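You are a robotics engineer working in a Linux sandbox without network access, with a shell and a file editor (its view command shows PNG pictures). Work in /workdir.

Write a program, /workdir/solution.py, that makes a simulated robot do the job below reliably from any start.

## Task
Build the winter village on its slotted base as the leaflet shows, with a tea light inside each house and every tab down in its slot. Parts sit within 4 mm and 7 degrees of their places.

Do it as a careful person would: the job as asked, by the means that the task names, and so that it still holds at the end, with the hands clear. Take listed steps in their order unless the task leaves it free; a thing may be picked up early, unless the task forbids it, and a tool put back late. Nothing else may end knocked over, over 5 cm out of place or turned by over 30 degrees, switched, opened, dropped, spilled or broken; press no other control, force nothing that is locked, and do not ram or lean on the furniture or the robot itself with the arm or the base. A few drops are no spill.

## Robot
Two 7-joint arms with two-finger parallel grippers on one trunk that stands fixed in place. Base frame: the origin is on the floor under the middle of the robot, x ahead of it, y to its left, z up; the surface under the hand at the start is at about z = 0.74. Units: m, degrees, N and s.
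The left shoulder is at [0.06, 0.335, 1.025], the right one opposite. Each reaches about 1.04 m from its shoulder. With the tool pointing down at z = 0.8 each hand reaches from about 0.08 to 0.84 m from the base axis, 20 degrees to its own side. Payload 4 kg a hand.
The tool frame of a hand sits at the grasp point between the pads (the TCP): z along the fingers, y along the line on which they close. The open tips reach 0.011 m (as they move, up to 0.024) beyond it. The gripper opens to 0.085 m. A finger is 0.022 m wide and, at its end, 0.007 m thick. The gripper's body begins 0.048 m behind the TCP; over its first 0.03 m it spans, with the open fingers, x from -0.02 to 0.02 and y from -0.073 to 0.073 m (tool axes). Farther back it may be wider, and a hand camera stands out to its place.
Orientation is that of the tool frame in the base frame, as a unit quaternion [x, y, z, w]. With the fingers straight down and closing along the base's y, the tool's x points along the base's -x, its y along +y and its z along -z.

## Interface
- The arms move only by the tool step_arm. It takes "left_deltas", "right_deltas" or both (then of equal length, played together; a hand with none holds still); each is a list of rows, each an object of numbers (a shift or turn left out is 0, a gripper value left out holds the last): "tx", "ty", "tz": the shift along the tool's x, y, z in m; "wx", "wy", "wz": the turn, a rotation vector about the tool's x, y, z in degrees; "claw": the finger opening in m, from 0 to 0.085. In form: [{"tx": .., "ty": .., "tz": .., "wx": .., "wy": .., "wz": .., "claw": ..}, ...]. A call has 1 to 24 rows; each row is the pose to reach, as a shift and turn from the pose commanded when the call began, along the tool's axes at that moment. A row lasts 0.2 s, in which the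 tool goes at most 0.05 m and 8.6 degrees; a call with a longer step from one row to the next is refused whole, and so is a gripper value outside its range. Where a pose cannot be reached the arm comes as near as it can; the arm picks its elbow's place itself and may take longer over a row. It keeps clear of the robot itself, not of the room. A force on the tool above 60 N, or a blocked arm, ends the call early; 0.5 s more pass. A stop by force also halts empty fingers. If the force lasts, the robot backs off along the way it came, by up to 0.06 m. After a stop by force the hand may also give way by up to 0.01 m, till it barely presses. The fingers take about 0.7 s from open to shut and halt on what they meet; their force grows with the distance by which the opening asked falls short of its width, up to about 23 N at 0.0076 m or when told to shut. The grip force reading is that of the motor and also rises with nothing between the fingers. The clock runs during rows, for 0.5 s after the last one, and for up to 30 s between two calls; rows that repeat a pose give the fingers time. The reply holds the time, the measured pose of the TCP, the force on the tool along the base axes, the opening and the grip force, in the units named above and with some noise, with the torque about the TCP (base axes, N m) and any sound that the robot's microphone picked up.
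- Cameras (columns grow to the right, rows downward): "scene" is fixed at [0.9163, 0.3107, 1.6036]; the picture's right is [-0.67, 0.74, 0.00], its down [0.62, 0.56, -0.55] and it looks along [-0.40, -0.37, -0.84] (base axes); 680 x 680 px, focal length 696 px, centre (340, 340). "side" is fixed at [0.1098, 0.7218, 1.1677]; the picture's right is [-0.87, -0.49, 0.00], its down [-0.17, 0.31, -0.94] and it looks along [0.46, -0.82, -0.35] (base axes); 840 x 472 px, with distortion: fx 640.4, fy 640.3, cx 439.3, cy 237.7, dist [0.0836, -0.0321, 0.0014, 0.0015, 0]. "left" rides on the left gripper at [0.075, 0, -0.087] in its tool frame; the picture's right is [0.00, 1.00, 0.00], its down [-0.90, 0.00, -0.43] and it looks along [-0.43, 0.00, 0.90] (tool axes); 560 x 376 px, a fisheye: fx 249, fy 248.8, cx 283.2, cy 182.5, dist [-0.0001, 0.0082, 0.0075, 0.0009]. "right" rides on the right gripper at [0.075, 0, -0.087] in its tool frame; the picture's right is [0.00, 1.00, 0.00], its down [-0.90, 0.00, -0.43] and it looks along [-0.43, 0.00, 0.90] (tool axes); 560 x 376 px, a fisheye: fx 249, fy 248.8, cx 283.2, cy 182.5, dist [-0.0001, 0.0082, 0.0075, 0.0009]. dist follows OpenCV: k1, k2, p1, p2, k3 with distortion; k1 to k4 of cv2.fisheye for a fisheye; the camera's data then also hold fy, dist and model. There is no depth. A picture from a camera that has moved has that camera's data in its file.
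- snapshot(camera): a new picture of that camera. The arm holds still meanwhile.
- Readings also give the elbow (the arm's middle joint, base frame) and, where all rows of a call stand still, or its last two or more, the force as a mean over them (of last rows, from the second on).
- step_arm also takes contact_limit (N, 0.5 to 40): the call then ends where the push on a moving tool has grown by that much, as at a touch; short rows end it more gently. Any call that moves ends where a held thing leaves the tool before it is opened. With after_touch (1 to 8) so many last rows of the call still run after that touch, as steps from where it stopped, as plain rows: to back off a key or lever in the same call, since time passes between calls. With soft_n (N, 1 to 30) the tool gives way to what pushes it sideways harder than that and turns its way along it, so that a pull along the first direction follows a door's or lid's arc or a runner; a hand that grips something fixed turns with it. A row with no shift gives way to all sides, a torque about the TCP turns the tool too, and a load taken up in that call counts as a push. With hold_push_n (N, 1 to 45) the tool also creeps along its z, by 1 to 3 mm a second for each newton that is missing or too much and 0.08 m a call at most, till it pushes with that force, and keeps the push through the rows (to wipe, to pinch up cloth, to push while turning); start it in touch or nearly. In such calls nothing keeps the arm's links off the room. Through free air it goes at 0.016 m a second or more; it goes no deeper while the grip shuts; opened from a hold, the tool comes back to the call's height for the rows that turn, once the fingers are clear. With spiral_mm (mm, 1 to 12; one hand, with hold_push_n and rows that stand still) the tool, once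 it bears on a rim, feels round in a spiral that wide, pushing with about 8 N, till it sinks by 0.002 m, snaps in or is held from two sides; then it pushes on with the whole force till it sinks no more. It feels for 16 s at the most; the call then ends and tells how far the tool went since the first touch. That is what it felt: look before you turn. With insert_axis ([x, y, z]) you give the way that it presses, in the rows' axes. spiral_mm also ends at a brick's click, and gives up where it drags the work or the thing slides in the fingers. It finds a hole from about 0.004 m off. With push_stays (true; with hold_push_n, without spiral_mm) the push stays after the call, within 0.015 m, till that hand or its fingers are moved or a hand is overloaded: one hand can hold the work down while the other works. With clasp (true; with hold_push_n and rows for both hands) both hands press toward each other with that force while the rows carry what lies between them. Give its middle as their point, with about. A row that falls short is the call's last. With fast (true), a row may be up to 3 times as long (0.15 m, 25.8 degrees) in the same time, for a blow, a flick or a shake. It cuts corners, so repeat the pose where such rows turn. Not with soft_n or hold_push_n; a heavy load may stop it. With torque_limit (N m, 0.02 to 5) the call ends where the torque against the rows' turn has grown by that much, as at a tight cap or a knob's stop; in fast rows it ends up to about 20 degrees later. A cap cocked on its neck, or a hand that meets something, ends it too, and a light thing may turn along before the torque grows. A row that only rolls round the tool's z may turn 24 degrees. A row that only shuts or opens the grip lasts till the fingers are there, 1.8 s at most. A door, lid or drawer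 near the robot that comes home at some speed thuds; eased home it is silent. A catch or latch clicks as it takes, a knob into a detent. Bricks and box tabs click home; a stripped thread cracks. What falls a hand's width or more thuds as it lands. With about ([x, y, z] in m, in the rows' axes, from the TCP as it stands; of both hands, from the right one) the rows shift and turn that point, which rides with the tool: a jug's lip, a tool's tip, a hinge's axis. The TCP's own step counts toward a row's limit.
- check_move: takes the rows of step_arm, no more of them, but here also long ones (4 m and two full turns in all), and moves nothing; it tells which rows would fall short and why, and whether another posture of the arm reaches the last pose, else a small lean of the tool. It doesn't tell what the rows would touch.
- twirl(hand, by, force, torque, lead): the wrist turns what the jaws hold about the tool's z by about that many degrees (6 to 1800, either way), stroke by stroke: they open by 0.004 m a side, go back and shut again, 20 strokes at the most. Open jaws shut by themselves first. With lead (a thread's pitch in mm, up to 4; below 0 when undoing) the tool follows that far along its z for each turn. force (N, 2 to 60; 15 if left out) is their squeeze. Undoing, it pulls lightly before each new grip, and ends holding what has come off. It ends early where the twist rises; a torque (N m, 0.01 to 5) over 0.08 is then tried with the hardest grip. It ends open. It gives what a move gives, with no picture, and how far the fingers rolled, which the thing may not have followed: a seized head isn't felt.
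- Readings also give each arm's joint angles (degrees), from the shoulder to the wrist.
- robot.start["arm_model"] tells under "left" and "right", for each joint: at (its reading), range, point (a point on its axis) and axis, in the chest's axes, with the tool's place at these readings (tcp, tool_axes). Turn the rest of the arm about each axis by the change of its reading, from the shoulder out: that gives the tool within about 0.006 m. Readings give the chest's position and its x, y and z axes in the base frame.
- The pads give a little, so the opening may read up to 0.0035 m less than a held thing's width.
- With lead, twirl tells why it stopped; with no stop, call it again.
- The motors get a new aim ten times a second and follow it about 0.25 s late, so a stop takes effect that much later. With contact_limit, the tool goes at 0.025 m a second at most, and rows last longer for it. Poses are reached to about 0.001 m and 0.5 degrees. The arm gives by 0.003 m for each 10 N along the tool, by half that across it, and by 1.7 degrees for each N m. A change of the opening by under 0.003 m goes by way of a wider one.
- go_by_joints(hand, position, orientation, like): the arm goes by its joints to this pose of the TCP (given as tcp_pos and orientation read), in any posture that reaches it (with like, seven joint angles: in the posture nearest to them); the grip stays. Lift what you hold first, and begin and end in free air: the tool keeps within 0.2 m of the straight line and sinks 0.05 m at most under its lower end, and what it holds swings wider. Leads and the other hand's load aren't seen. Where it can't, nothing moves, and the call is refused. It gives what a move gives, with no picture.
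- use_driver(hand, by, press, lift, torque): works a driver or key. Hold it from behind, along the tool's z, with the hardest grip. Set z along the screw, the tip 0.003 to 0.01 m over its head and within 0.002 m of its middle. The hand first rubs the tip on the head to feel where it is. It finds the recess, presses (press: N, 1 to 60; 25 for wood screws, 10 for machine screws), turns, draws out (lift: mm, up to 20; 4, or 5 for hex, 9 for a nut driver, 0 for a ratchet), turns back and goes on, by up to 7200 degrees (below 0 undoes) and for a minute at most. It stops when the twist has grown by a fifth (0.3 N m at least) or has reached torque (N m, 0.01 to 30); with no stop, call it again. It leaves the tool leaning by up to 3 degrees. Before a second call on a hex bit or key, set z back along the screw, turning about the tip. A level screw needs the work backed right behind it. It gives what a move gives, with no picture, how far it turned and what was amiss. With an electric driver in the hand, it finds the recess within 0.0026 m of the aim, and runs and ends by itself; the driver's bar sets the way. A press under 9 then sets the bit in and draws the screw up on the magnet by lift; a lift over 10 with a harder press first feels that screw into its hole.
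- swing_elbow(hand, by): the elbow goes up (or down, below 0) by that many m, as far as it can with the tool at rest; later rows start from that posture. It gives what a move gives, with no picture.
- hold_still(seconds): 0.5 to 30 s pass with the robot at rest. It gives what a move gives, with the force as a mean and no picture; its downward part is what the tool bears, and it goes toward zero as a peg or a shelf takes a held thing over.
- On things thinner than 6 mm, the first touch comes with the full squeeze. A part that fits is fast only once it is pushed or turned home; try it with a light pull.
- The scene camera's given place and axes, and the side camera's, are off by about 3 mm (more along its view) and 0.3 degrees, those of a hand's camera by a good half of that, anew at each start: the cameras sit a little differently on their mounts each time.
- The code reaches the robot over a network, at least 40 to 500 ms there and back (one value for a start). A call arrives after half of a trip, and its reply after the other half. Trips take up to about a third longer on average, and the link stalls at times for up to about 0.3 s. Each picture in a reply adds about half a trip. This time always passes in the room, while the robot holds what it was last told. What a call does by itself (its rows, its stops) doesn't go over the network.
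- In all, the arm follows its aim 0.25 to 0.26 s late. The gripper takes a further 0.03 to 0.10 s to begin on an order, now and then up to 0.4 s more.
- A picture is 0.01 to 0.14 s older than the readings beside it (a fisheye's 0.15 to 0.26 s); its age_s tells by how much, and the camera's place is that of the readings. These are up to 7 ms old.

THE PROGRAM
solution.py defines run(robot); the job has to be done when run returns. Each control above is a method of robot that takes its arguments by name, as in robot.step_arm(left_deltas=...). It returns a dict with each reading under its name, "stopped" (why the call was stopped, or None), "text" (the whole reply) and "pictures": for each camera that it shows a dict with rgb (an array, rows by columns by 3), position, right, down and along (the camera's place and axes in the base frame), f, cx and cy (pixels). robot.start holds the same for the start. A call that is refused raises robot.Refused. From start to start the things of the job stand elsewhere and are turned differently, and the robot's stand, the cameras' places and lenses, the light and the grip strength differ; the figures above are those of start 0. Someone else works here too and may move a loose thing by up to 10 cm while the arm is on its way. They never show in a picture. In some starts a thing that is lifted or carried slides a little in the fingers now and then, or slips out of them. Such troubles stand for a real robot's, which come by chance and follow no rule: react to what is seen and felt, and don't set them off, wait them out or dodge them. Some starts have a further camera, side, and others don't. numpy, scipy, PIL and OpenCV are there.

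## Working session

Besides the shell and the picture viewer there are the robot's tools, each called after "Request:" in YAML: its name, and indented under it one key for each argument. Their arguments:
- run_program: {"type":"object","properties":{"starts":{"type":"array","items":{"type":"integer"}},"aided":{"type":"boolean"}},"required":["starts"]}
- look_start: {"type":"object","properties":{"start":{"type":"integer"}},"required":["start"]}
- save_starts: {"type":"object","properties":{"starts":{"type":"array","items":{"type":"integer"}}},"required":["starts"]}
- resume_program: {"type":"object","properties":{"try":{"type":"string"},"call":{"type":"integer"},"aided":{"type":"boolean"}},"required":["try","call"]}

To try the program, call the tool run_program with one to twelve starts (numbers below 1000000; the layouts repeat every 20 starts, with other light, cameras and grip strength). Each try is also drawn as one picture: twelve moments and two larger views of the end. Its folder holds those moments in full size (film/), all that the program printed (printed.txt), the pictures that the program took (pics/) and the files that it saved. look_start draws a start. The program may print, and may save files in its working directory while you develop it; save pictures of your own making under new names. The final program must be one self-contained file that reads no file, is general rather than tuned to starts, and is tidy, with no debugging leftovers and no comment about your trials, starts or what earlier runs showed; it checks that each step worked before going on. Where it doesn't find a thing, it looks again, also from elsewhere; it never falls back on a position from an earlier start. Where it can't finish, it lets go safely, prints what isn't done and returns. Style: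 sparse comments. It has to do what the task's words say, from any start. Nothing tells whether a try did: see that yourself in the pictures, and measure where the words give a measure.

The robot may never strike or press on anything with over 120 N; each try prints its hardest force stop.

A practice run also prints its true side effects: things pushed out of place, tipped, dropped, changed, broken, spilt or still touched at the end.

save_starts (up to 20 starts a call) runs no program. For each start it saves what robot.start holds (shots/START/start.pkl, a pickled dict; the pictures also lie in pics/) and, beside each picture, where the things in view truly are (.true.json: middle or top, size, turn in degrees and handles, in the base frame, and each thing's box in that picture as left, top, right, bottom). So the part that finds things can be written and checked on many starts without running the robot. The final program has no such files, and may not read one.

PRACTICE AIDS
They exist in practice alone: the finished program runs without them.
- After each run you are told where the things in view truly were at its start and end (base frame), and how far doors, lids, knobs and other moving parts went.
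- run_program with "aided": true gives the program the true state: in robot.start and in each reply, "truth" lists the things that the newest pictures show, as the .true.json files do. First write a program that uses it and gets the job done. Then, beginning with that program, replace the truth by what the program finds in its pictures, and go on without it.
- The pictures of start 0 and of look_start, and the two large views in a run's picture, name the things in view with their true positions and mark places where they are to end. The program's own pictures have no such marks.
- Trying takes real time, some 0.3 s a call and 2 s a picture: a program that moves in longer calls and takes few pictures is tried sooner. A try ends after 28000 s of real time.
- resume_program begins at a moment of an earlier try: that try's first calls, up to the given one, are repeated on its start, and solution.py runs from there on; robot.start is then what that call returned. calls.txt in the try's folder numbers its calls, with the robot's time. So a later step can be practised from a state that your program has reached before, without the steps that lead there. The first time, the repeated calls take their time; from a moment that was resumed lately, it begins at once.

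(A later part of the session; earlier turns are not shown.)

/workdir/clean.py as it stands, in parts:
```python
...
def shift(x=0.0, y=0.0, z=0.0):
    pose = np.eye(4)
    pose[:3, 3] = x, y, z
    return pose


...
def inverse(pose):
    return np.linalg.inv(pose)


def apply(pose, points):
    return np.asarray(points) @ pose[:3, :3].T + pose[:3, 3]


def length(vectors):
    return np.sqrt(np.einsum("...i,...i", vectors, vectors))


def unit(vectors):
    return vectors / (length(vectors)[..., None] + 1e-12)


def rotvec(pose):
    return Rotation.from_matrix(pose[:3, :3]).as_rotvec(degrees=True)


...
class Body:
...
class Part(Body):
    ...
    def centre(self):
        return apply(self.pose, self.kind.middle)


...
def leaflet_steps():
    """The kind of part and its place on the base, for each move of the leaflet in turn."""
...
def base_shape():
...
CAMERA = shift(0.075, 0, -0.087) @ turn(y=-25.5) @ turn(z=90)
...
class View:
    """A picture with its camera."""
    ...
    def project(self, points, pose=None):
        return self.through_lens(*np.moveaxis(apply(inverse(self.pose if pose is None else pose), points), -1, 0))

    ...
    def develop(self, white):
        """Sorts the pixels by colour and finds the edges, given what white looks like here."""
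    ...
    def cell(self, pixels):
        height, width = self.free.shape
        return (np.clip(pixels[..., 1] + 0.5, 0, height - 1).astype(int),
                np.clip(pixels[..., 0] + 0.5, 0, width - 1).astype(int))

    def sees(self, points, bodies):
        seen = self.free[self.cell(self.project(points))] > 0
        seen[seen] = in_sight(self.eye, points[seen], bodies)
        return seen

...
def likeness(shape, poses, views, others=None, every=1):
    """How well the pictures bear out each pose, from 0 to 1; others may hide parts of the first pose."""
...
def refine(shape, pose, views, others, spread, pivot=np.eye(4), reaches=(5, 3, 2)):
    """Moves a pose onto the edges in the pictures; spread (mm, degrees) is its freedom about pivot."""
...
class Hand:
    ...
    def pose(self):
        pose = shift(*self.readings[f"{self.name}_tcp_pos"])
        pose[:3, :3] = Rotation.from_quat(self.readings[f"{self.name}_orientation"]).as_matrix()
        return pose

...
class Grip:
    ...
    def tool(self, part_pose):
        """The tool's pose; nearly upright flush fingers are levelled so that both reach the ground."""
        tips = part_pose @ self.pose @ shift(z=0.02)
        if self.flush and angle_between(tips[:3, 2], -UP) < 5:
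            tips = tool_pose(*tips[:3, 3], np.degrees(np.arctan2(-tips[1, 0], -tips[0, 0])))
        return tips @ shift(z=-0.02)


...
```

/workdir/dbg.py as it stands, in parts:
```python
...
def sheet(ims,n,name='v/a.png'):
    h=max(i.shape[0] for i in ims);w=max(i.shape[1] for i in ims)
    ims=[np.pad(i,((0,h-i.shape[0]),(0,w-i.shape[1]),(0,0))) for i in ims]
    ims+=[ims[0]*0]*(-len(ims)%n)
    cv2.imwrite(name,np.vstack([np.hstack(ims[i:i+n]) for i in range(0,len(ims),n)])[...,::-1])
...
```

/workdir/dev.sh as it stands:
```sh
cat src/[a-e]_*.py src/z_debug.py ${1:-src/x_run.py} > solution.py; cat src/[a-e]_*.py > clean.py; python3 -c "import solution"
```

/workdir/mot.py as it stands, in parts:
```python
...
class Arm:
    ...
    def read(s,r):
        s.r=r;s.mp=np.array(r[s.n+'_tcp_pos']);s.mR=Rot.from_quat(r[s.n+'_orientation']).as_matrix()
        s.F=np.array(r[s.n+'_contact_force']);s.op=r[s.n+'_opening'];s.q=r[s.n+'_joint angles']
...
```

Request:
run_program:
  starts: [80,81,82,83,84,85,86,87,88,89]

```text
start 80: the program ran to its end; ended at 1371 s after 810 calls; force stops 0; side effects: none; picture: runs/029_start80/film.png
truly, at the start (base frame, m): blue gable wall middle [0.661, 0.21, 0.783], turned -90.0 degrees; blue side wall middle [0.601, -0.33, 0.772], turned -90.0 degrees; blue gable wall middle [0.542, -0.23, 0.783], turned -90.0 degrees; blue side wall middle [0.661, 0.31, 0.772], turned -90.0 degrees; blue chimney roof middle [0.452, -0.107, 0.771], turned 146.0 degrees; battery tea light middle [0.357, 0.192, 0.76], turned 62.0 degrees; teal gable wall middle [0.602, -0.23, 0.794], turned -90.0 degrees; teal side wall middle [0.541, 0.21, 0.781], turned -90.0 degrees; teal gable wall middle [0.662, -0.33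, 0.794], turned -90.0 degrees; teal side wall middle [0.541, 0.31, 0.781], turned -90.0 degrees; teal chimney roof middle [0.457, 0.076, 0.774], turned 33.0 degrees; battery tea light middle [0.434, -0.023, 0.764], turned 153.0 degrees; tall fir foot middle [0.662, -0.23, 0.788], turned -90.0 degrees; tall fir crown middle [0.6, 0.21, 0.792], turned -90.0 degrees; short fir foot middle [0.601, 0.31, 0.778], turned -90.0 degrees; short fir crown middle [0.54, -0.33, 0.78], turned -90.0 degrees
truly, at the end (base frame, m): blue gable wall middle [0.631, 0.042, 0.79], turned -90.0 degrees; blue side wall middle [0.607, 0.068, 0.779], turned 180.0 degrees; blue gable wall middle [0.583, 0.042, 0.79], turned -90.0 degrees; blue side wall middle [0.607, 0.015, 0.779], turned 0.0 degrees; blue chimney roof middle [0.607, 0.042, 0.822], turned 90.0 degrees; battery tea light middle [0.607, -0.053, 0.778], turned 35.0 degrees; teal gable wall middle [0.631, -0.054, 0.801], turned -90.0 degrees; teal side wall middle [0.608, -0.081, 0.788], turned 0.0 degrees; teal gable wall middle [0.584, -0.054, 0.801], turned -90.0 degrees; teal side wall middle [0.607, -0.028, 0.788], turned 0.0 degrees; teal chimney roof middle [0.608, -0.054, 0.841], turned -90.0 degrees; battery tea light middle [0.606, 0.041, 0.778], turned 171.0 degrees; tall fir foot middle [0.605, -0.13, 0.795], turned -90.0 degrees; tall fir crown middle [0.605, -0.13, 0.81], turned 0.0 degrees; short fir foot middle [0.597, 0.112, 0.785], turned -90.0 degrees; short fir crown middle [0.597, 0.112, 0.798], turned 180.0 degrees
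The village is built.

start 81: the program ran to its end; ended at 1689 s after 908 calls; force stops 0; side effects: none; picture: runs/029_start81/film.png
truly, at the start (base frame, m): blue gable wall middle [0.511, 0.36, 0.783], turned -90.0 degrees; blue side wall middle [0.451, -0.18, 0.772], turned -90.0 degrees; blue gable wall middle [0.391, -0.08, 0.783], turned -90.0 degrees; blue side wall middle [0.511, 0.46, 0.772], turned -90.0 degrees; blue chimney roof middle [0.285, 0.0, 0.771], turned -90.0 degrees; battery tea light middle [0.28, -0.147, 0.764], turned -31.0 degrees; teal gable wall middle [0.452, -0.08, 0.794], turned -90.0 degrees; teal side wall middle [0.391, 0.36, 0.781], turned -90.0 degrees; teal gable wall middle [0.512, -0.18, 0.794], turned -90.0 degrees; teal side wall middle [0.391, 0.46, 0.781], turned -90.0 degrees; teal chimney roof middle [0.26, 0.446, 0.774], turned 80.0 degrees; battery tea light middle [0.211, 0.028, 0.76], turned -141.0 degrees; tall fir foot middle [0.512, -0.08, 0.788], turned -90.0 degrees; tall fir crown middle [0.45, 0.36, 0.792], turned -90.0 degrees; short fir foot middle [0.451, 0.46, 0.778], turned -90.0 degrees; short fir crown middle [0.39, -0.18, 0.78], turned -90.0 degrees
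truly, at the end (base frame, m): blue gable wall middle [0.481, 0.192, 0.79], turned -90.0 degrees; blue side wall middle [0.458, 0.219, 0.779], turned 180.0 degrees; blue gable wall middle [0.434, 0.192, 0.79], turned -90.0 degrees; blue side wall middle [0.458, 0.166, 0.779], turned 0.0 degrees; blue chimney roof middle [0.459, 0.192, 0.822], turned -90.0 degrees; battery tea light middle [0.457, 0.097, 0.778], turned 3.0 degrees; teal gable wall middle [0.481, 0.096, 0.801], turned -90.0 degrees; teal side wall middle [0.458, 0.07, 0.788], turned 0.0 degrees; teal gable wall middle [0.434, 0.097, 0.801], turned -90.0 degrees; teal side wall middle [0.457, 0.123, 0.788], turned 0.0 degrees; teal chimney roof middle [0.457, 0.096, 0.841], turned 90.0 degrees; battery tea light middle [0.458, 0.191, 0.778], turned -27.0 degrees; tall fir foot middle [0.455, 0.021, 0.795], turned -90.0 degrees; tall fir crown middle [0.456, 0.021, 0.81], turned 0.0 degrees; short fir foot middle [0.448, 0.262, 0.785], turned -90.0 degrees; short fir crown middle [0.448, 0.262, 0.798], turned 0.0 degrees
Setback: the fence slipped out of the fingers.
Setback: the bear did not go down into its place.
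The village is built.

start 82: the program ran to its end; ended at 1719 s after 840 calls; force stops 0; side effects: none; picture: runs/029_start82/film.png
truly, at the start (base frame, m): blue gable wall middle [0.561, 0.31, 0.783], turned -90.0 degrees; blue side wall middle [0.501, -0.23, 0.772], turned -90.0 degrees; blue gable wall middle [0.441, -0.13, 0.783], turned -90.0 degrees; blue side wall middle [0.561, 0.41, 0.772], turned -90.0 degrees; blue chimney roof middle [0.313, -0.081, 0.771], turned 89.0 degrees; battery tea light middle [0.339, 0.306, 0.764], turned 164.0 degrees; teal gable wall middle [0.502, -0.13, 0.794], turned -90.0 degrees; teal side wall middle [0.441, 0.31, 0.781], turned -90.0 degrees; teal gable wall middle [0.562, -0.23, 0.794], turned -90.0 degrees; teal side wall middle [0.441, 0.41, 0.781], turned -90.0 degrees; teal chimney roof middle [0.353, 0.164, 0.774], turned -37.0 degrees; battery tea light middle [0.614, -0.004, 0.761], turned 160.0 degrees; tall fir foot middle [0.562, -0.13, 0.788], turned -90.0 degrees; tall fir crown middle [0.5, 0.31, 0.792], turned -90.0 degrees; short fir foot middle [0.501, 0.41, 0.778], turned -90.0 degrees; short fir crown middle [0.44, -0.23, 0.78], turned -90.0 degrees
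truly, at the end (base frame, m): blue gable wall middle [0.531, 0.142, 0.79], turned -90.0 degrees; blue side wall middle [0.507, 0.169, 0.779], turned -180.0 degrees; blue gable wall middle [0.483, 0.142, 0.79], turned 90.0 degrees; blue side wall middle [0.507, 0.115, 0.779], turned 0.0 degrees; blue chimney roof middle [0.507, 0.142, 0.822], turned 90.0 degrees; battery tea light middle [0.508, 0.046, 0.778], turned 162.0 degrees; teal gable wall middle [0.531, 0.046, 0.801], turned -90.0 degrees; teal side wall middle [0.507, 0.019, 0.788], turned 0.0 degrees; teal gable wall middle [0.484, 0.046, 0.801], turned -90.0 degrees; teal side wall middle [0.507, 0.072, 0.788], turned 0.0 degrees; teal chimney roof middle [0.507, 0.046, 0.841], turned -90.0 degrees; battery tea light middle [0.508, 0.142, 0.778], turned -148.0 degrees; tall fir foot middle [0.505, -0.03, 0.795], turned -90.0 degrees; tall fir crown middle [0.506, -0.03, 0.81], turned 0.0 degrees; short fir foot middle [0.497, 0.212, 0.785], turned -90.0 degrees; short fir crown middle [0.498, 0.212, 0.798], turned 0.0 degrees
The village is built.

start 83: the program ran to its end; ended at 1364 s after 790 calls; force stops 0; side effects: none; picture: runs/029_start83/film.png
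truly, at the start (base frame, m): blue gable wall middle [0.511, 0.31, 0.783], turned -90.0 degrees; blue side wall middle [0.451, -0.23, 0.772], turned -90.0 degrees; blue gable wall middle [0.391, -0.13, 0.783], turned -90.0 degrees; blue side wall middle [0.511, 0.41, 0.772], turned -90.0 degrees; blue chimney roof middle [0.239, 0.028, 0.769], turned 22.0 degrees; battery tea light middle [0.285, -0.142, 0.764], turned 11.0 degrees; teal gable wall middle [0.452, -0.13, 0.794], turned -90.0 degrees; teal side wall middle [0.391, 0.31, 0.781], turned -90.0 degrees; teal gable wall middle [0.512, -0.23, 0.794], turned -90.0 degrees; teal side wall middle [0.391, 0.41, 0.781], turned -90.0 degrees; teal chimney roof middle [0.274, 0.193, 0.774], turned 150.0 degrees; battery tea light middle [0.283, 0.305, 0.764], turned -21.0 degrees; tall fir foot middle [0.512, -0.13, 0.788], turned -90.0 degrees; tall fir crown middle [0.45, 0.31, 0.792], turned -90.0 degrees; short fir foot middle [0.451, 0.41, 0.778], turned -90.0 degrees; short fir crown middle [0.39, -0.23, 0.78], turned -90.0 degrees
truly, at the end (base frame, m): blue gable wall middle [0.481, 0.142, 0.79], turned -90.0 degrees; blue side wall middle [0.458, 0.169, 0.779], turned -180.0 degrees; blue gable wall middle [0.434, 0.142, 0.79], turned -90.0 degrees; blue side wall middle [0.458, 0.116, 0.779], turned 0.0 degrees; blue chimney roof middle [0.458, 0.142, 0.822], turned 90.0 degrees; battery tea light middle [0.458, 0.045, 0.778], turned 11.0 degrees; teal gable wall middle [0.481, 0.046, 0.801], turned -90.0 degrees; teal side wall middle [0.458, 0.019, 0.788], turned 0.0 degrees; teal gable wall middle [0.434, 0.046, 0.801], turned -90.0 degrees; teal side wall middle [0.458, 0.072, 0.788], turned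 0.0 degrees; teal chimney roof middle [0.457, 0.046, 0.841], turned -90.0 degrees; battery tea light middle [0.457, 0.142, 0.778], turned -54.0 degrees; tall fir foot middle [0.456, -0.03, 0.795], turned -90.0 degrees; tall fir crown middle [0.456, -0.03, 0.81], turned 0.0 degrees; short fir foot middle [0.447, 0.211, 0.785], turned -90.0 degrees; short fir crown middle [0.447, 0.211, 0.798], turned -180.0 degrees
The village is built.

start 84: the program ran to its end; ended at 1469 s after 883 calls; force stops 0; side effects: none; picture: runs/029_start84/film.png
truly, at the start (base frame, m): blue gable wall middle [0.561, 0.26, 0.783], turned -90.0 degrees; blue side wall middle [0.501, -0.28, 0.772], turned -90.0 degrees; blue gable wall middle [0.442, -0.18, 0.783], turned -90.0 degrees; blue side wall middle [0.561, 0.36, 0.772], turned -90.0 degrees; blue chimney roof middle [0.319, -0.262, 0.771], turned 32.0 degrees; battery tea light middle [0.304, 0.316, 0.764], turned -96.0 degrees; teal gable wall middle [0.502, -0.18, 0.794], turned -90.0 degrees; teal side wall middle [0.441, 0.26, 0.781], turned -90.0 degrees; teal gable wall middle [0.562, -0.28, 0.794], turned -90.0 degrees; teal side wall middle [0.441, 0.36, 0.781], turned -90.0 degrees; teal chimney roof middle [0.356, 0.064, 0.774], turned 102.0 degrees; battery tea light middle [0.283, 0.082, 0.764], turned -107.0 degrees; tall fir foot middle [0.562, -0.18, 0.788], turned -90.0 degrees; tall fir crown middle [0.5, 0.26, 0.792], turned -90.0 degrees; short fir foot middle [0.501, 0.36, 0.778], turned -90.0 degrees; short fir crown middle [0.44, -0.28, 0.78], turned -90.0 degrees
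truly, at the end (base frame, m): blue gable wall middle [0.531, 0.092, 0.79], turned -90.0 degrees; blue side wall middle [0.508, 0.119, 0.779], turned -180.0 degrees; blue gable wall middle [0.484, 0.092, 0.79], turned -90.0 degrees; blue side wall middle [0.508, 0.066, 0.779], turned 0.0 degrees; blue chimney roof middle [0.507, 0.092, 0.822], turned 90.0 degrees; battery tea light middle [0.508, -0.003, 0.778], turned -97.0 degrees; teal gable wall middle [0.531, -0.003, 0.801], turned -90.0 degrees; teal side wall middle [0.508, -0.03, 0.788], turned 0.0 degrees; teal gable wall middle [0.484, -0.004, 0.801], turned -90.0 degrees; teal side wall middle [0.507, 0.023, 0.788], turned 0.0 degrees; teal chimney roof middle [0.507, -0.004, 0.841], turned 90.0 degrees; battery tea light middle [0.508, 0.092, 0.778], turned -73.0 degrees; tall fir foot middle [0.506, -0.08, 0.795], turned -90.0 degrees; tall fir crown middle [0.506, -0.08, 0.81], turned 0.0 degrees; short fir foot middle [0.498, 0.162, 0.785], turned -90.0 degrees; short fir crown middle [0.498, 0.162, 0.798], turned -179.0 degrees
Setback: the fingers did not close on the tea light.
Setback: the tall fir crown did not go down into its place.
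The village is built.

start 85: the program ran to its end; ended at 1390 s after 778 calls; force stops 0; side effects: none; picture: runs/029_start85/film.png
truly, at the start (base frame, m): blue gable wall middle [0.561, 0.31, 0.783], turned -90.0 degrees; blue side wall middle [0.501, -0.23, 0.772], turned -90.0 degrees; blue gable wall middle [0.441, -0.13, 0.783], turned -90.0 degrees; blue side wall middle [0.561, 0.41, 0.772], turned -90.0 degrees; blue chimney roof middle [0.292, -0.021, 0.771], turned 121.0 degrees; battery tea light middle [0.309, -0.143, 0.764], turned -40.0 degrees; teal gable wall middle [0.502, -0.13, 0.794], turned -90.0 degrees; teal side wall middle [0.441, 0.31, 0.781], turned -90.0 degrees; teal gable wall middle [0.562, -0.23, 0.794], turned -90.0 degrees; teal side wall middle [0.441, 0.41, 0.781], turned -90.0 degrees; teal chimney roof middle [0.326, 0.159, 0.774], turned 67.0 degrees; battery tea light middle [0.283, 0.301, 0.764], turned -77.0 degrees; tall fir foot middle [0.562, -0.13, 0.788], turned -90.0 degrees; tall fir crown middle [0.5, 0.31, 0.792], turned -90.0 degrees; short fir foot middle [0.501, 0.41, 0.778], turned -90.0 degrees; short fir crown middle [0.44, -0.23, 0.78], turned -90.0 degrees
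truly, at the end (base frame, m): blue gable wall middle [0.531, 0.142, 0.79], turned -90.0 degrees; blue side wall middle [0.507, 0.168, 0.779], turned 180.0 degrees; blue gable wall middle [0.484, 0.142, 0.79], turned -90.0 degrees; blue side wall middle [0.507, 0.116, 0.779], turned 0.0 degrees; blue chimney roof middle [0.508, 0.142, 0.822], turned 90.0 degrees; battery tea light middle [0.508, 0.046, 0.778], turned -81.0 degrees; teal gable wall middle [0.531, 0.046, 0.801], turned -90.0 degrees; teal side wall middle [0.507, 0.02, 0.788], turned 0.0 degrees; teal gable wall middle [0.483, 0.046, 0.801], turned -90.0 degrees; teal side wall middle [0.507, 0.072, 0.788], turned 0.0 degrees; teal chimney roof middle [0.507, 0.046, 0.841], turned 90.0 degrees; battery tea light middle [0.507, 0.142, 0.778], turned -105.0 degrees; tall fir foot middle [0.505, -0.03, 0.795], turned -90.0 degrees; tall fir crown middle [0.506, -0.03, 0.81], turned 0.0 degrees; short fir foot middle [0.497, 0.212, 0.785], turned -90.0 degrees; short fir crown middle [0.497, 0.213, 0.798], turned 1.0 degrees
The village is built.

start 86: the program ran to its end; ended at 1464 s after 797 calls; force stops 0; side effects: none; picture: runs/029_start86/film.png
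truly, at the start (base frame, m): blue gable wall middle [0.561, 0.31, 0.783], turned -90.0 degrees; blue side wall middle [0.501, -0.23, 0.772], turned -90.0 degrees; blue gable wall middle [0.442, -0.13, 0.783], turned -90.0 degrees; blue side wall middle [0.561, 0.41, 0.772], turned -90.0 degrees; blue chimney roof middle [0.353, 0.035, 0.771], turned -43.0 degrees; battery tea light middle [0.36, 0.224, 0.764], turned 121.0 degrees; teal gable wall middle [0.502, -0.13, 0.794], turned -90.0 degrees; teal side wall middle [0.441, 0.31, 0.781], turned -90.0 degrees; teal gable wall middle [0.562, -0.23, 0.794], turned -90.0 degrees; teal side wall middle [0.441, 0.41, 0.781], turned -90.0 degrees; teal chimney roof middle [0.284, 0.207, 0.774], turned 103.0 degrees; battery tea light middle [0.26, 0.022, 0.76], turned -144.0 degrees; tall fir foot middle [0.562, -0.13, 0.788], turned -90.0 degrees; tall fir crown middle [0.5, 0.31, 0.792], turned -90.0 degrees; short fir foot middle [0.501, 0.41, 0.778], turned -90.0 degrees; short fir crown middle [0.44, -0.23, 0.78], turned -90.0 degrees
truly, at the end (base frame, m): blue gable wall middle [0.531, 0.142, 0.79], turned -90.0 degrees; blue side wall middle [0.507, 0.168, 0.779], turned -180.0 degrees; blue gable wall middle [0.484, 0.141, 0.79], turned -90.0 degrees; blue side wall middle [0.508, 0.115, 0.779], turned 0.0 degrees; blue chimney roof middle [0.509, 0.141, 0.822], turned 90.0 degrees; battery tea light middle [0.507, 0.141, 0.778], turned 155.0 degrees; teal gable wall middle [0.531, 0.046, 0.801], turned -90.0 degrees; teal side wall middle [0.508, 0.019, 0.788], turned 1.0 degrees; teal gable wall middle [0.484, 0.045, 0.801], turned -90.0 degrees; teal side wall middle [0.507, 0.072, 0.788], turned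 0.0 degrees; teal chimney roof middle [0.508, 0.046, 0.841], turned 90.0 degrees; battery tea light middle [0.508, 0.046, 0.778], turned -65.0 degrees; tall fir foot middle [0.506, -0.031, 0.795], turned -90.0 degrees; tall fir crown middle [0.506, -0.031, 0.81], turned 1.0 degrees; short fir foot middle [0.497, 0.212, 0.785], turned -90.0 degrees; short fir crown middle [0.497, 0.212, 0.798], turned 0.0 degrees
The village is built.

start 87: the program ran to its end; ended at 1346 s after 796 calls; force stops 0; side effects: none; picture: runs/029_start87/film.png
truly, at the start (base frame, m): blue gable wall middle [0.561, 0.16, 0.783], turned -90.0 degrees; blue side wall middle [0.501, -0.38, 0.772], turned -90.0 degrees; blue gable wall middle [0.442, -0.28, 0.783], turned -90.0 degrees; blue side wall middle [0.561, 0.26, 0.772], turned -90.0 degrees; blue chimney roof middle [0.293, -0.282, 0.767], turned 8.0 degrees; battery tea light middle [0.37, -0.125, 0.764], turned -116.0 degrees; teal gable wall middle [0.502, -0.28, 0.794], turned -90.0 degrees; teal side wall middle [0.441, 0.16, 0.781], turned -90.0 degrees; teal gable wall middle [0.562, -0.38, 0.794], turned -90.0 degrees; teal side wall middle [0.441, 0.26, 0.781], turned -90.0 degrees; teal chimney roof middle [0.327, 0.053, 0.774], turned 93.0 degrees; battery tea light middle [0.307, 0.175, 0.764], turned 77.0 degrees; tall fir foot middle [0.562, -0.28, 0.788], turned -90.0 degrees; tall fir crown middle [0.5, 0.16, 0.792], turned -90.0 degrees; short fir foot middle [0.501, 0.26, 0.778], turned -90.0 degrees; short fir crown middle [0.44, -0.38, 0.78], turned -90.0 degrees
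truly, at the end (base frame, m): blue gable wall middle [0.531, -0.008, 0.79], turned -90.0 degrees; blue side wall middle [0.507, 0.018, 0.779], turned -180.0 degrees; blue gable wall middle [0.483, -0.008, 0.79], turned -90.0 degrees; blue side wall middle [0.507, -0.034, 0.779], turned 1.0 degrees; blue chimney roof middle [0.507, -0.008, 0.822], turned 90.0 degrees; battery tea light middle [0.507, -0.008, 0.778], turned -143.0 degrees; teal gable wall middle [0.53, -0.104, 0.801], turned -90.0 degrees; teal side wall middle [0.507, -0.131, 0.788], turned 0.0 degrees; teal gable wall middle [0.483, -0.104, 0.801], turned -90.0 degrees; teal side wall middle [0.507, -0.077, 0.788], turned 0.0 degrees; teal chimney roof middle [0.507, -0.104, 0.841], turned 90.0 degrees; battery tea light middle [0.508, -0.103, 0.778], turned 17.0 degrees; tall fir foot middle [0.505, -0.18, 0.795], turned -90.0 degrees; tall fir crown middle [0.505, -0.18, 0.81], turned 0.0 degrees; short fir foot middle [0.497, 0.062, 0.785], turned -90.0 degrees; short fir crown middle [0.498, 0.062, 0.798], turned -180.0 degrees
The village is built.

start 88: the program ran to its end; ended at 1409 s after 847 calls; force stops 0; side effects: none; picture: runs/029_start88/film.png
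truly, at the start (base frame, m): blue gable wall middle [0.561, 0.16, 0.783], turned -90.0 degrees; blue side wall middle [0.501, -0.38, 0.772], turned -90.0 degrees; blue gable wall middle [0.442, -0.28, 0.783], turned -90.0 degrees; blue side wall middle [0.561, 0.26, 0.772], turned -90.0 degrees; blue chimney roof middle [0.383, -0.373, 0.771], turned -83.0 degrees; battery tea light middle [0.286, 0.087, 0.764], turned 3.0 degrees; teal gable wall middle [0.502, -0.28, 0.794], turned -90.0 degrees; teal side wall middle [0.441, 0.16, 0.781], turned -90.0 degrees; teal gable wall middle [0.562, -0.38, 0.794], turned -90.0 degrees; teal side wall middle [0.441, 0.26, 0.781], turned -90.0 degrees; teal chimney roof middle [0.293, -0.179, 0.774], turned 36.0 degrees; battery tea light middle [0.281, 0.17, 0.764], turned 48.0 degrees; tall fir foot middle [0.562, -0.28, 0.788], turned -90.0 degrees; tall fir crown middle [0.5, 0.16, 0.792], turned -90.0 degrees; short fir foot middle [0.501, 0.26, 0.778], turned -90.0 degrees; short fir crown middle [0.44, -0.38, 0.78], turned -90.0 degrees
truly, at the end (base frame, m): blue gable wall middle [0.531, -0.008, 0.79], turned -90.0 degrees; blue side wall middle [0.508, 0.019, 0.779], turned 180.0 degrees; blue gable wall middle [0.484, -0.008, 0.79], turned -90.0 degrees; blue side wall middle [0.508, -0.035, 0.779], turned 0.0 degrees; blue chimney roof middle [0.508, -0.008, 0.822], turned -90.0 degrees; battery tea light middle [0.507, -0.009, 0.778], turned 2.0 degrees; teal gable wall middle [0.531, -0.104, 0.801], turned -90.0 degrees; teal side wall middle [0.508, -0.13, 0.788], turned 0.0 degrees; teal gable wall middle [0.484, -0.104, 0.801], turned -90.0 degrees; teal side wall middle [0.508, -0.077, 0.788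], turned 0.0 degrees; teal chimney roof middle [0.508, -0.104, 0.841], turned -90.0 degrees; battery tea light middle [0.508, -0.104, 0.778], turned 34.0 degrees; tall fir foot middle [0.505, -0.18, 0.795], turned -90.0 degrees; tall fir crown middle [0.505, -0.18, 0.81], turned -180.0 degrees; short fir foot middle [0.498, 0.062, 0.785], turned -90.0 degrees; short fir crown middle [0.498, 0.062, 0.798], turned 180.0 degrees
Setback: the tea light slipped out of the fingers.
The village is built.

start 89: the program ran to its end; ended at 1610 s after 888 calls; force stops 0; side effects: none; picture: runs/029_start89/film.png
truly, at the start (base frame, m): blue gable wall middle [0.561, 0.26, 0.783], turned -90.0 degrees; blue side wall middle [0.501, -0.28, 0.772], turned -90.0 degrees; blue gable wall middle [0.442, -0.18, 0.783], turned -90.0 degrees; blue side wall middle [0.561, 0.36, 0.772], turned -90.0 degrees; blue chimney roof middle [0.297, -0.208, 0.771], turned 56.0 degrees; battery tea light middle [0.258, -0.064, 0.76], turned 84.0 degrees; teal gable wall middle [0.502, -0.18, 0.794], turned -90.0 degrees; teal side wall middle [0.441, 0.26, 0.781], turned -90.0 degrees; teal gable wall middle [0.562, -0.28, 0.794], turned -90.0 degrees; teal side wall middle [0.441, 0.36, 0.781], turned -90.0 degrees; teal chimney roof middle [0.281, 0.167, 0.77], turned -31.0 degrees; battery tea light middle [0.303, 0.257, 0.764], turned 60.0 degrees; tall fir foot middle [0.562, -0.18, 0.788], turned -90.0 degrees; tall fir crown middle [0.5, 0.26, 0.792], turned -90.0 degrees; short fir foot middle [0.501, 0.36, 0.778], turned -90.0 degrees; short fir crown middle [0.44, -0.28, 0.78], turned -90.0 degrees
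truly, at the end (base frame, m): blue gable wall middle [0.53, 0.093, 0.79], turned -90.0 degrees; blue side wall middle [0.507, 0.119, 0.779], turned 180.0 degrees; blue gable wall middle [0.483, 0.093, 0.79], turned -90.0 degrees; blue side wall middle [0.506, 0.066, 0.779], turned 0.0 degrees; blue chimney roof middle [0.507, 0.093, 0.822], turned 90.0 degrees; battery tea light middle [0.507, -0.004, 0.778], turned -33.0 degrees; teal gable wall middle [0.53, -0.004, 0.801], turned 90.0 degrees; teal side wall middle [0.507, -0.03, 0.788], turned 0.0 degrees; teal gable wall middle [0.483, -0.003, 0.801], turned -90.0 degrees; teal side wall middle [0.507, 0.023, 0.788], turned -1.0 degrees; teal chimney roof middle [0.508, -0.003, 0.841], turned -90.0 degrees; battery tea light middle [0.507, 0.093, 0.778], turned 34.0 degrees; tall fir foot middle [0.504, -0.08, 0.795], turned -90.0 degrees; tall fir crown middle [0.504, -0.08, 0.81], turned 1.0 degrees; short fir foot middle [0.497, 0.163, 0.785], turned -90.0 degrees; short fir crown middle [0.498, 0.163, 0.798], turned 180.0 degrees
Setback: the blue gable wall did not go down into its place.
Setback: the teal gable wall did not go down into its place.
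Setback: the teal gable wall met something over its place.
Setback: the bear did not go down into its place.
The village is built.
```

```bash
cd /workdir && cat ends.py; ls runs/029_start80 runs/029_start80/film; ls runs/029_start80/pics | tail -12
```

```text
from dbg import *
import sys,glob,json
ims=[]
for run in sorted(glob.glob('runs/'+sys.argv[1]+'_*')):
    F=sorted(glob.glob(run+'/pics/*.png'),key=lambda f:int(f.split('/')[-1].split('_')[0]))
    im=cv2.imread(run+'/film.png')[...,::-1];print(run,im.shape,F[-1])
runs/029_start80:
calls.txt
film
film.png
pics
printed.txt
solution.py

runs/029_start80/film:
00_0s.png
01_40s.png
02_81s.png
03_147s.png
04_210s.png
05_294s.png
06_468s.png
07_653s.png
08_850s.png
09_999s.png
10_1172s.png
11_1371s.png
847_left.json
847_left.png
851_left.json
851_left.png
854_left.json
854_left.png
857_left.json
857_left.png
860_right.json
860_right.png
863_right.json
863_right.png
```

```bash
cd /workdir && cat > ends.py <<'E'
from dbg import *
import sys,glob,json
ims=[];steps=leaflet_steps();base=Body(base_shape())
def load(f):
    d=json.load(open(f[:-3]+'json'));d['rgb']=cv2.imread(f)[...,::-1];return View(d)
for run in sorted(glob.glob('runs/'+sys.argv[1]+'_*')):
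    F=sorted(glob.glob(run+'/pics/*t.png'),key=lambda f:int(f.split('/')[-1].split('_')[0]))
    vs=[load(f) for f in F[-8:]]
    v=vs[-4];tool=v.pose@inverse(CAMERA);base.pose=shift(*tool[:3,3]-(-.11,.16,.15))
    for v in vs:
        pts=apply(base.pose,base.shape.faces[:,0]);v.develop(np.percentile(v.rgb[v.cell(v.project(pts))],75,0)+1)
    parts=lambda:[Part(k,base.pose@p) for k,p in steps]
    for v in vs:
        p=refine(base.shape,base.pose,[v],parts(),[3,3,3,.4,.4,.5],reaches=(8,4,2));v.pose=base.pose@inverse(p)@v.pose
    out=[];P=parts();row=[]
    for part in P[-2:]:
        o=[q for q in P if q is not part]+[base];m=shift(*part.kind.middle)
        p=refine(part.shape,part.pose,vs,o,[4,4,4,4,4,4],m,(4,2,2));r=inverse(part.pose@m)@p@m
        out+=[part.kind.name,'%.2f'%likeness(part.shape,p[None],vs,o)[0],np.r_[r[:3,3]*1e3,rotvec(r)].round(1)]
        v=max([v for v in vs if v.sees(part.centre[None],o)[0]],key=lambda v:-unit(v.eye-part.centre)[0]/length(v.eye-part.centre))
        row.append(cv2.resize(cv2.getRectSubPix(np.ascontiguousarray(v.rgb),(130,130),tuple(map(float,v.project(part.centre)))),None,fx=1.6,fy=1.6,interpolation=cv2.INTER_CUBIC))
    im=np.vstack(row);cv2.putText(im,run.split('_')[-1],(3,14),0,.5,(255,0,0));ims.append(im)
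    print(run[5:],*out)
sheet(ims,5 if len(ims)<11 else 6)
E
python3 ends.py 029
```

```text
029_start80 fence 0.56 [ 0.  -0.4  0.6 -0.  -0.3  0.1] bear 0.67 [-0.2 -0.3  0.6 -0.6  0.1 -0.6]
029_start81 fence 0.63 [ 0.9 -0.1  0.8  0.2 -1.  -0.4] bear 0.69 [ 0.2 -0.2  0.7 -0.5  0.1 -0.3]
029_start82 fence 0.03 [ 0.  -1.   3.2 -0.9 -0.8  0.1] bear 0.10 [-2.  -0.7 -2.2  3.2 -1.7 -0.3]
029_start83 fence 0.61 [ 0.2  0.   0.8 -0.  -1.1  0.1] bear 0.71 [-0.4 -0.4  0.6  0.2  0.1 -0.7]
029_start84 fence 0.04 [-0.6  1.  -1.3 -0.5  0.2  0.2] bear 0.10 [ 0.6  0.  -0.9  0.8 -1.  -1.5]
029_start85 fence 0.60 [ 0.4 -0.4  0.8 -0.1 -0.7 -0. ] bear 0.70 [-0.2 -0.2  0.5 -0.6  0.2 -0.7]
029_start86 fence 0.64 [-0.1 -0.1  0.8 -0.2 -0.8  0.6] bear 0.70 [ 0.1 -0.1  0.6 -0.2  0.1  0.7]
029_start87 fence 0.63 [ 0.3  0.2  1.   0.3 -1.1  0.2] bear 0.73 [-0.5  0.1  0.6 -0.3 -0.   0.6]
029_start88 fence 0.63 [ 0.3  0.3  1.   0.4 -1.1  0.4] bear 0.71 [ 0.6 -0.5  0.4  0.2  0.1  0. ]
029_start89 fence 0.59 [ 0.1 -0.3  0.5 -0.4 -0.7  0.2] bear 0.69 [-0.5 -0.3  0.7 -0.6 -0.1 -0.8]
```

View /workdir/v/a.png

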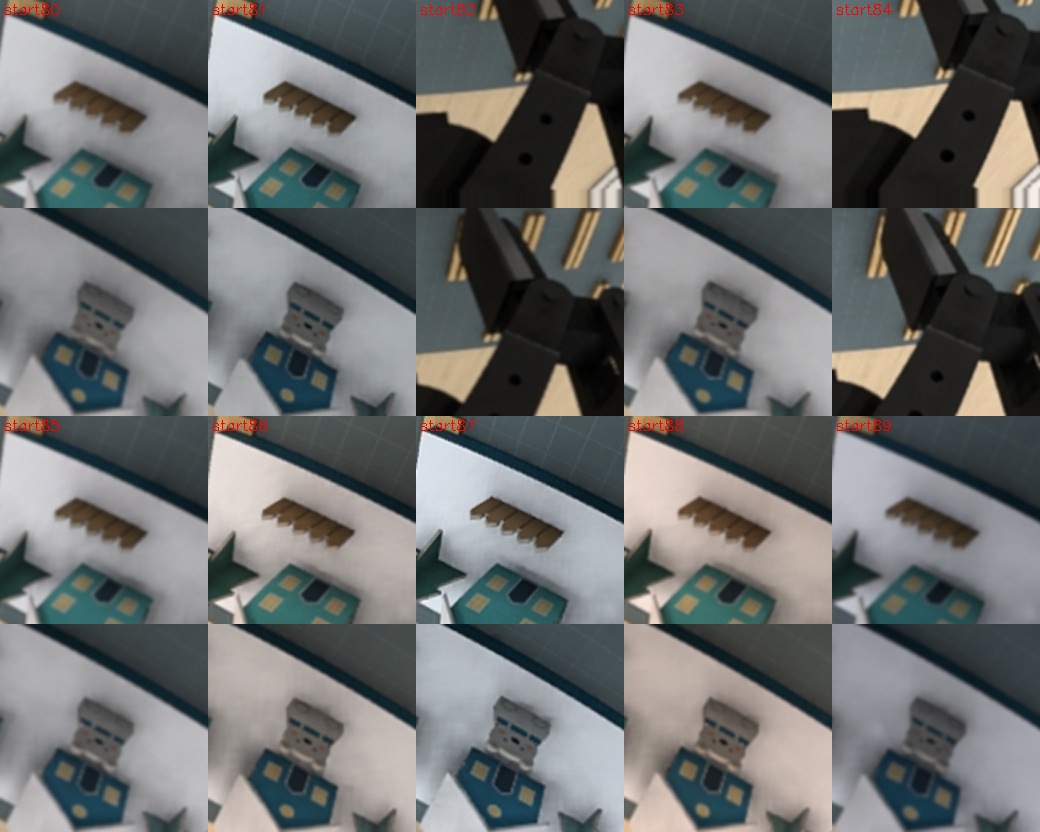

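```bash
cd /workdir && python3 - <<'E'
s=open('ends.py').read()
s=s.replace("vs=[load(f) for f in F[-8:]]","""vs=[load(f) for f in F[-20:]];T=[(v.pose@inverse(CAMERA))[:3,3] for v in vs]
    k=max(i for i in range(len(T)-3) if length(T[i+1]-T[i]-(.13,.08,0))<.012 and length(T[i+2]-T[i]-(0,-.32,0))<.012);extra=len(T)-k-4;vs=vs[max(k-4,0):k+4]""").replace("print(run[5:],","print(run[5:],extra,")
open('ends.py','w').write(s)
E
python3 ends.py 029 | grep -E "82|84"; cat runs/029_start89/calls.txt | head -3; cat runs/029_start89/printed.txt
```

```text
029_start82 2 fence 0.60 [ 0.7  0.1  1.1  0.4 -1.   0.3] bear 0.72 [-0.5  0.1  0.6 -0.1 -0.1 -0.1]
029_start84 2 fence 0.56 [ 0.3  0.2  1.1  0.3 -0.5  0.4] bear 0.70 [ 0.7 -0.2  0.4 -0.2  0.3  0. ]
1 5.2 s go_by_joints
2 9.0 s go_by_joints
3 9.2 s check_move
Setback: the blue gable wall did not go down into its place.
Setback: the teal gable wall did not go down into its place.
Setback: the teal gable wall met something over its place.
Setback: the bear did not go down into its place.
The village is built.
```

View /workdir/runs/029_start84/film.png

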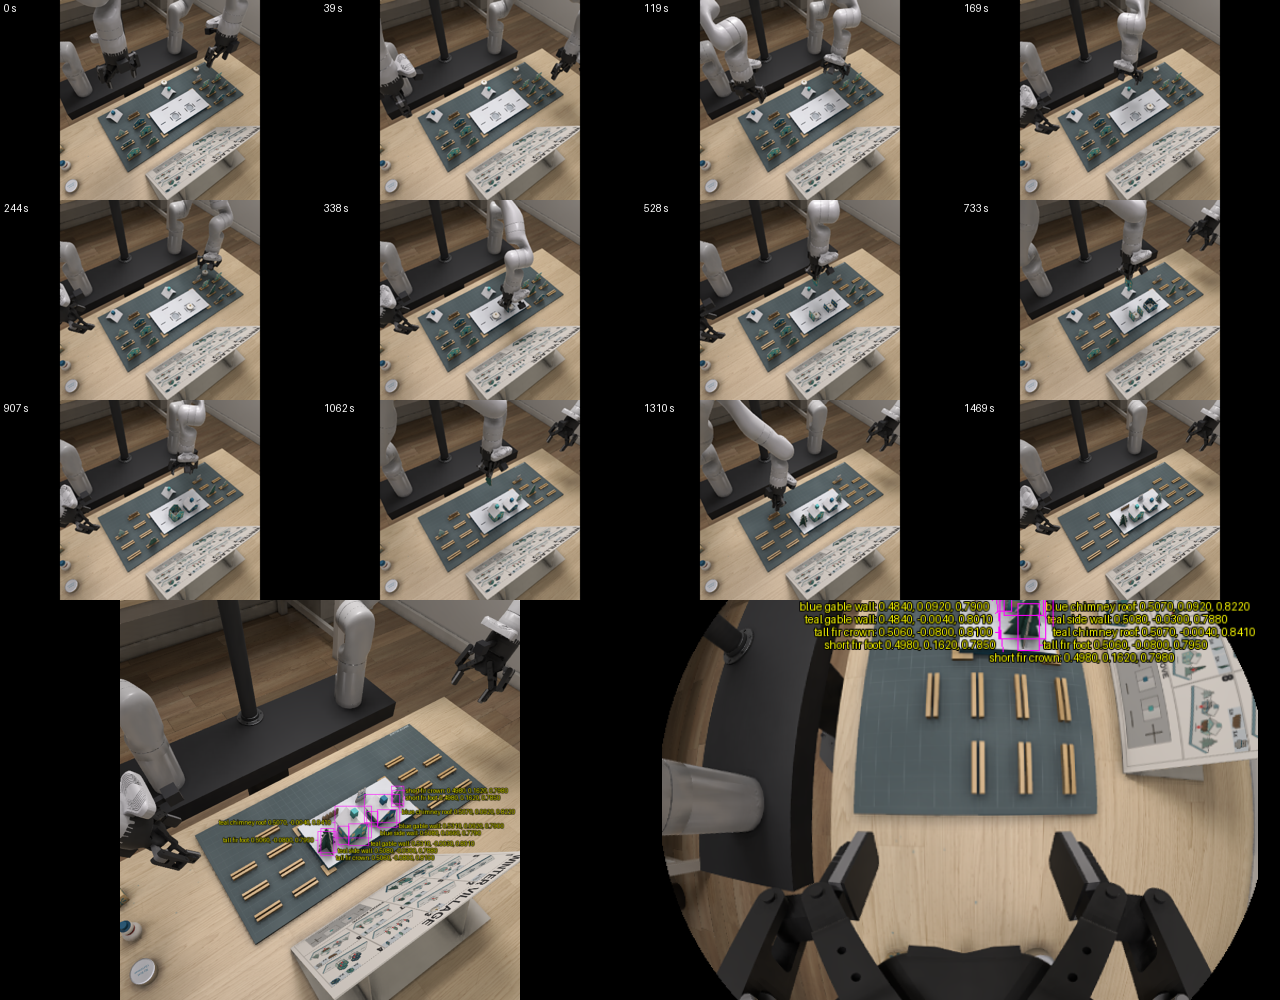

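```bash
cd /workdir && cp solution.py bak7/solution_clean.py && sh dev.sh
```

```text
(no output)
```

Request:
run_program:
  starts: [81,84,89]
  aided: true

```text
start 81: the program ran to its end; ended at 1824 s after 965 calls; force stops 0; side effects: none; picture: runs/030_start81/film.png
truly, at the start (base frame, m): blue gable wall middle [0.511, 0.36, 0.783], turned -90.0 degrees; blue side wall middle [0.451, -0.18, 0.772], turned -90.0 degrees; blue gable wall middle [0.391, -0.08, 0.783], turned -90.0 degrees; blue side wall middle [0.511, 0.46, 0.772], turned -90.0 degrees; blue chimney roof middle [0.285, 0.0, 0.771], turned -90.0 degrees; battery tea light middle [0.28, -0.147, 0.764], turned -31.0 degrees; teal gable wall middle [0.452, -0.08, 0.794], turned -90.0 degrees; teal side wall middle [0.391, 0.36, 0.781], turned -90.0 degrees; teal gable wall middle [0.512, -0.18, 0.794], turned -90.0 degrees; teal side wall middle [0.391, 0.46, 0.781], turned -90.0 degrees; teal chimney roof middle [0.26, 0.446, 0.774], turned 80.0 degrees; battery tea light middle [0.211, 0.028, 0.76], turned -141.0 degrees; tall fir foot middle [0.512, -0.08, 0.788], turned -90.0 degrees; tall fir crown middle [0.45, 0.36, 0.792], turned -90.0 degrees; short fir foot middle [0.451, 0.46, 0.778], turned -90.0 degrees; short fir crown middle [0.39, -0.18, 0.78], turned -90.0 degrees
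truly, at the end (base frame, m): blue gable wall middle [0.481, 0.192, 0.79], turned -90.0 degrees; blue side wall middle [0.457, 0.218, 0.779], turned 0.0 degrees; blue gable wall middle [0.434, 0.192, 0.79], turned -90.0 degrees; blue side wall middle [0.457, 0.166, 0.779], turned 0.0 degrees; blue chimney roof middle [0.458, 0.192, 0.822], turned -90.0 degrees; battery tea light middle [0.458, 0.096, 0.778], turned -1.0 degrees; teal gable wall middle [0.481, 0.096, 0.801], turned -90.0 degrees; teal side wall middle [0.458, 0.07, 0.788], turned 0.0 degrees; teal gable wall middle [0.434, 0.096, 0.801], turned -90.0 degrees; teal side wall middle [0.458, 0.122, 0.788], turned 0.0 degrees; teal chimney roof middle [0.459, 0.096, 0.841], turned 90.0 degrees; battery tea light middle [0.458, 0.191, 0.778], turned -36.0 degrees; tall fir foot middle [0.455, 0.02, 0.795], turned -90.0 degrees; tall fir crown middle [0.455, 0.02, 0.81], turned 0.0 degrees; short fir foot middle [0.447, 0.262, 0.785], turned -90.0 degrees; short fir crown middle [0.447, 0.263, 0.798], turned 0.0 degrees
Setback: the blue side wall slipped out of the fingers.
Setback: the blue side wall had to be put down.
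Setback: the blue side wall slipped out of the fingers.
The village is built.

start 84: the program ran to its end; ended at 1445 s after 864 calls; force stops 0; side effects: none; picture: runs/030_start84/film.png
truly, at the start (base frame, m): blue gable wall middle [0.561, 0.26, 0.783], turned -90.0 degrees; blue side wall middle [0.501, -0.28, 0.772], turned -90.0 degrees; blue gable wall middle [0.442, -0.18, 0.783], turned -90.0 degrees; blue side wall middle [0.561, 0.36, 0.772], turned -90.0 degrees; blue chimney roof middle [0.319, -0.262, 0.771], turned 32.0 degrees; battery tea light middle [0.304, 0.316, 0.764], turned -96.0 degrees; teal gable wall middle [0.502, -0.18, 0.794], turned -90.0 degrees; teal side wall middle [0.441, 0.26, 0.781], turned -90.0 degrees; teal gable wall middle [0.562, -0.28, 0.794], turned -90.0 degrees; teal side wall middle [0.441, 0.36, 0.781], turned -90.0 degrees; teal chimney roof middle [0.356, 0.064, 0.774], turned 102.0 degrees; battery tea light middle [0.283, 0.082, 0.764], turned -107.0 degrees; tall fir foot middle [0.562, -0.18, 0.788], turned -90.0 degrees; tall fir crown middle [0.5, 0.26, 0.792], turned -90.0 degrees; short fir foot middle [0.501, 0.36, 0.778], turned -90.0 degrees; short fir crown middle [0.44, -0.28, 0.78], turned -90.0 degrees
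truly, at the end (base frame, m): blue gable wall middle [0.531, 0.091, 0.79], turned -91.0 degrees; blue side wall middle [0.507, 0.118, 0.779], turned -180.0 degrees; blue gable wall middle [0.484, 0.092, 0.79], turned -90.0 degrees; blue side wall middle [0.507, 0.065, 0.779], turned 0.0 degrees; blue chimney roof middle [0.507, 0.091, 0.822], turned 90.0 degrees; battery tea light middle [0.508, -0.005, 0.778], turned -156.0 degrees; teal gable wall middle [0.531, -0.004, 0.801], turned -90.0 degrees; teal side wall middle [0.507, -0.031, 0.788], turned 0.0 degrees; teal gable wall middle [0.483, -0.004, 0.801], turned -90.0 degrees; teal side wall middle [0.507, 0.022, 0.788], turned 0.0 degrees; teal chimney roof middle [0.507, -0.004, 0.841], turned 90.0 degrees; battery tea light middle [0.508, 0.091, 0.778], turned -41.0 degrees; tall fir foot middle [0.504, -0.081, 0.795], turned -90.0 degrees; tall fir crown middle [0.504, -0.081, 0.81], turned 0.0 degrees; short fir foot middle [0.497, 0.161, 0.785], turned -90.0 degrees; short fir crown middle [0.497, 0.161, 0.798], turned -180.0 degrees
Setback: the fingers did not close on the blue roof.
The village is built.

start 89: the program ran to its end; ended at 1515 s after 838 calls; force stops 0; side effects: none; picture: runs/030_start89/film.png
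truly, at the start (base frame, m): blue gable wall middle [0.561, 0.26, 0.783], turned -90.0 degrees; blue side wall middle [0.501, -0.28, 0.772], turned -90.0 degrees; blue gable wall middle [0.442, -0.18, 0.783], turned -90.0 degrees; blue side wall middle [0.561, 0.36, 0.772], turned -90.0 degrees; blue chimney roof middle [0.297, -0.208, 0.771], turned 56.0 degrees; battery tea light middle [0.258, -0.064, 0.76], turned 84.0 degrees; teal gable wall middle [0.502, -0.18, 0.794], turned -90.0 degrees; teal side wall middle [0.441, 0.26, 0.781], turned -90.0 degrees; teal gable wall middle [0.562, -0.28, 0.794], turned -90.0 degrees; teal side wall middle [0.441, 0.36, 0.781], turned -90.0 degrees; teal chimney roof middle [0.281, 0.167, 0.77], turned -31.0 degrees; battery tea light middle [0.303, 0.257, 0.764], turned 60.0 degrees; tall fir foot middle [0.562, -0.18, 0.788], turned -90.0 degrees; tall fir crown middle [0.5, 0.26, 0.792], turned -90.0 degrees; short fir foot middle [0.501, 0.36, 0.778], turned -90.0 degrees; short fir crown middle [0.44, -0.28, 0.78], turned -90.0 degrees
truly, at the end (base frame, m): blue gable wall middle [0.531, 0.092, 0.79], turned -90.0 degrees; blue side wall middle [0.507, 0.119, 0.779], turned 180.0 degrees; blue gable wall middle [0.483, 0.092, 0.79], turned -90.0 degrees; blue side wall middle [0.507, 0.066, 0.779], turned 0.0 degrees; blue chimney roof middle [0.507, 0.092, 0.822], turned 90.0 degrees; battery tea light middle [0.506, -0.003, 0.778], turned -1.0 degrees; teal gable wall middle [0.531, -0.004, 0.801], turned -90.0 degrees; teal side wall middle [0.507, -0.03, 0.788], turned 0.0 degrees; teal gable wall middle [0.483, -0.004, 0.801], turned -90.0 degrees; teal side wall middle [0.507, 0.023, 0.788], turned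 0.0 degrees; teal chimney roof middle [0.507, -0.004, 0.841], turned -90.0 degrees; battery tea light middle [0.507, 0.092, 0.778], turned 44.0 degrees; tall fir foot middle [0.505, -0.08, 0.795], turned -90.0 degrees; tall fir crown middle [0.505, -0.08, 0.81], turned 180.0 degrees; short fir foot middle [0.497, 0.162, 0.785], turned -90.0 degrees; short fir crown middle [0.497, 0.162, 0.798], turned 180.0 degrees
Setback: the tall fir crown slipped out of the fingers.
The village is built.
```

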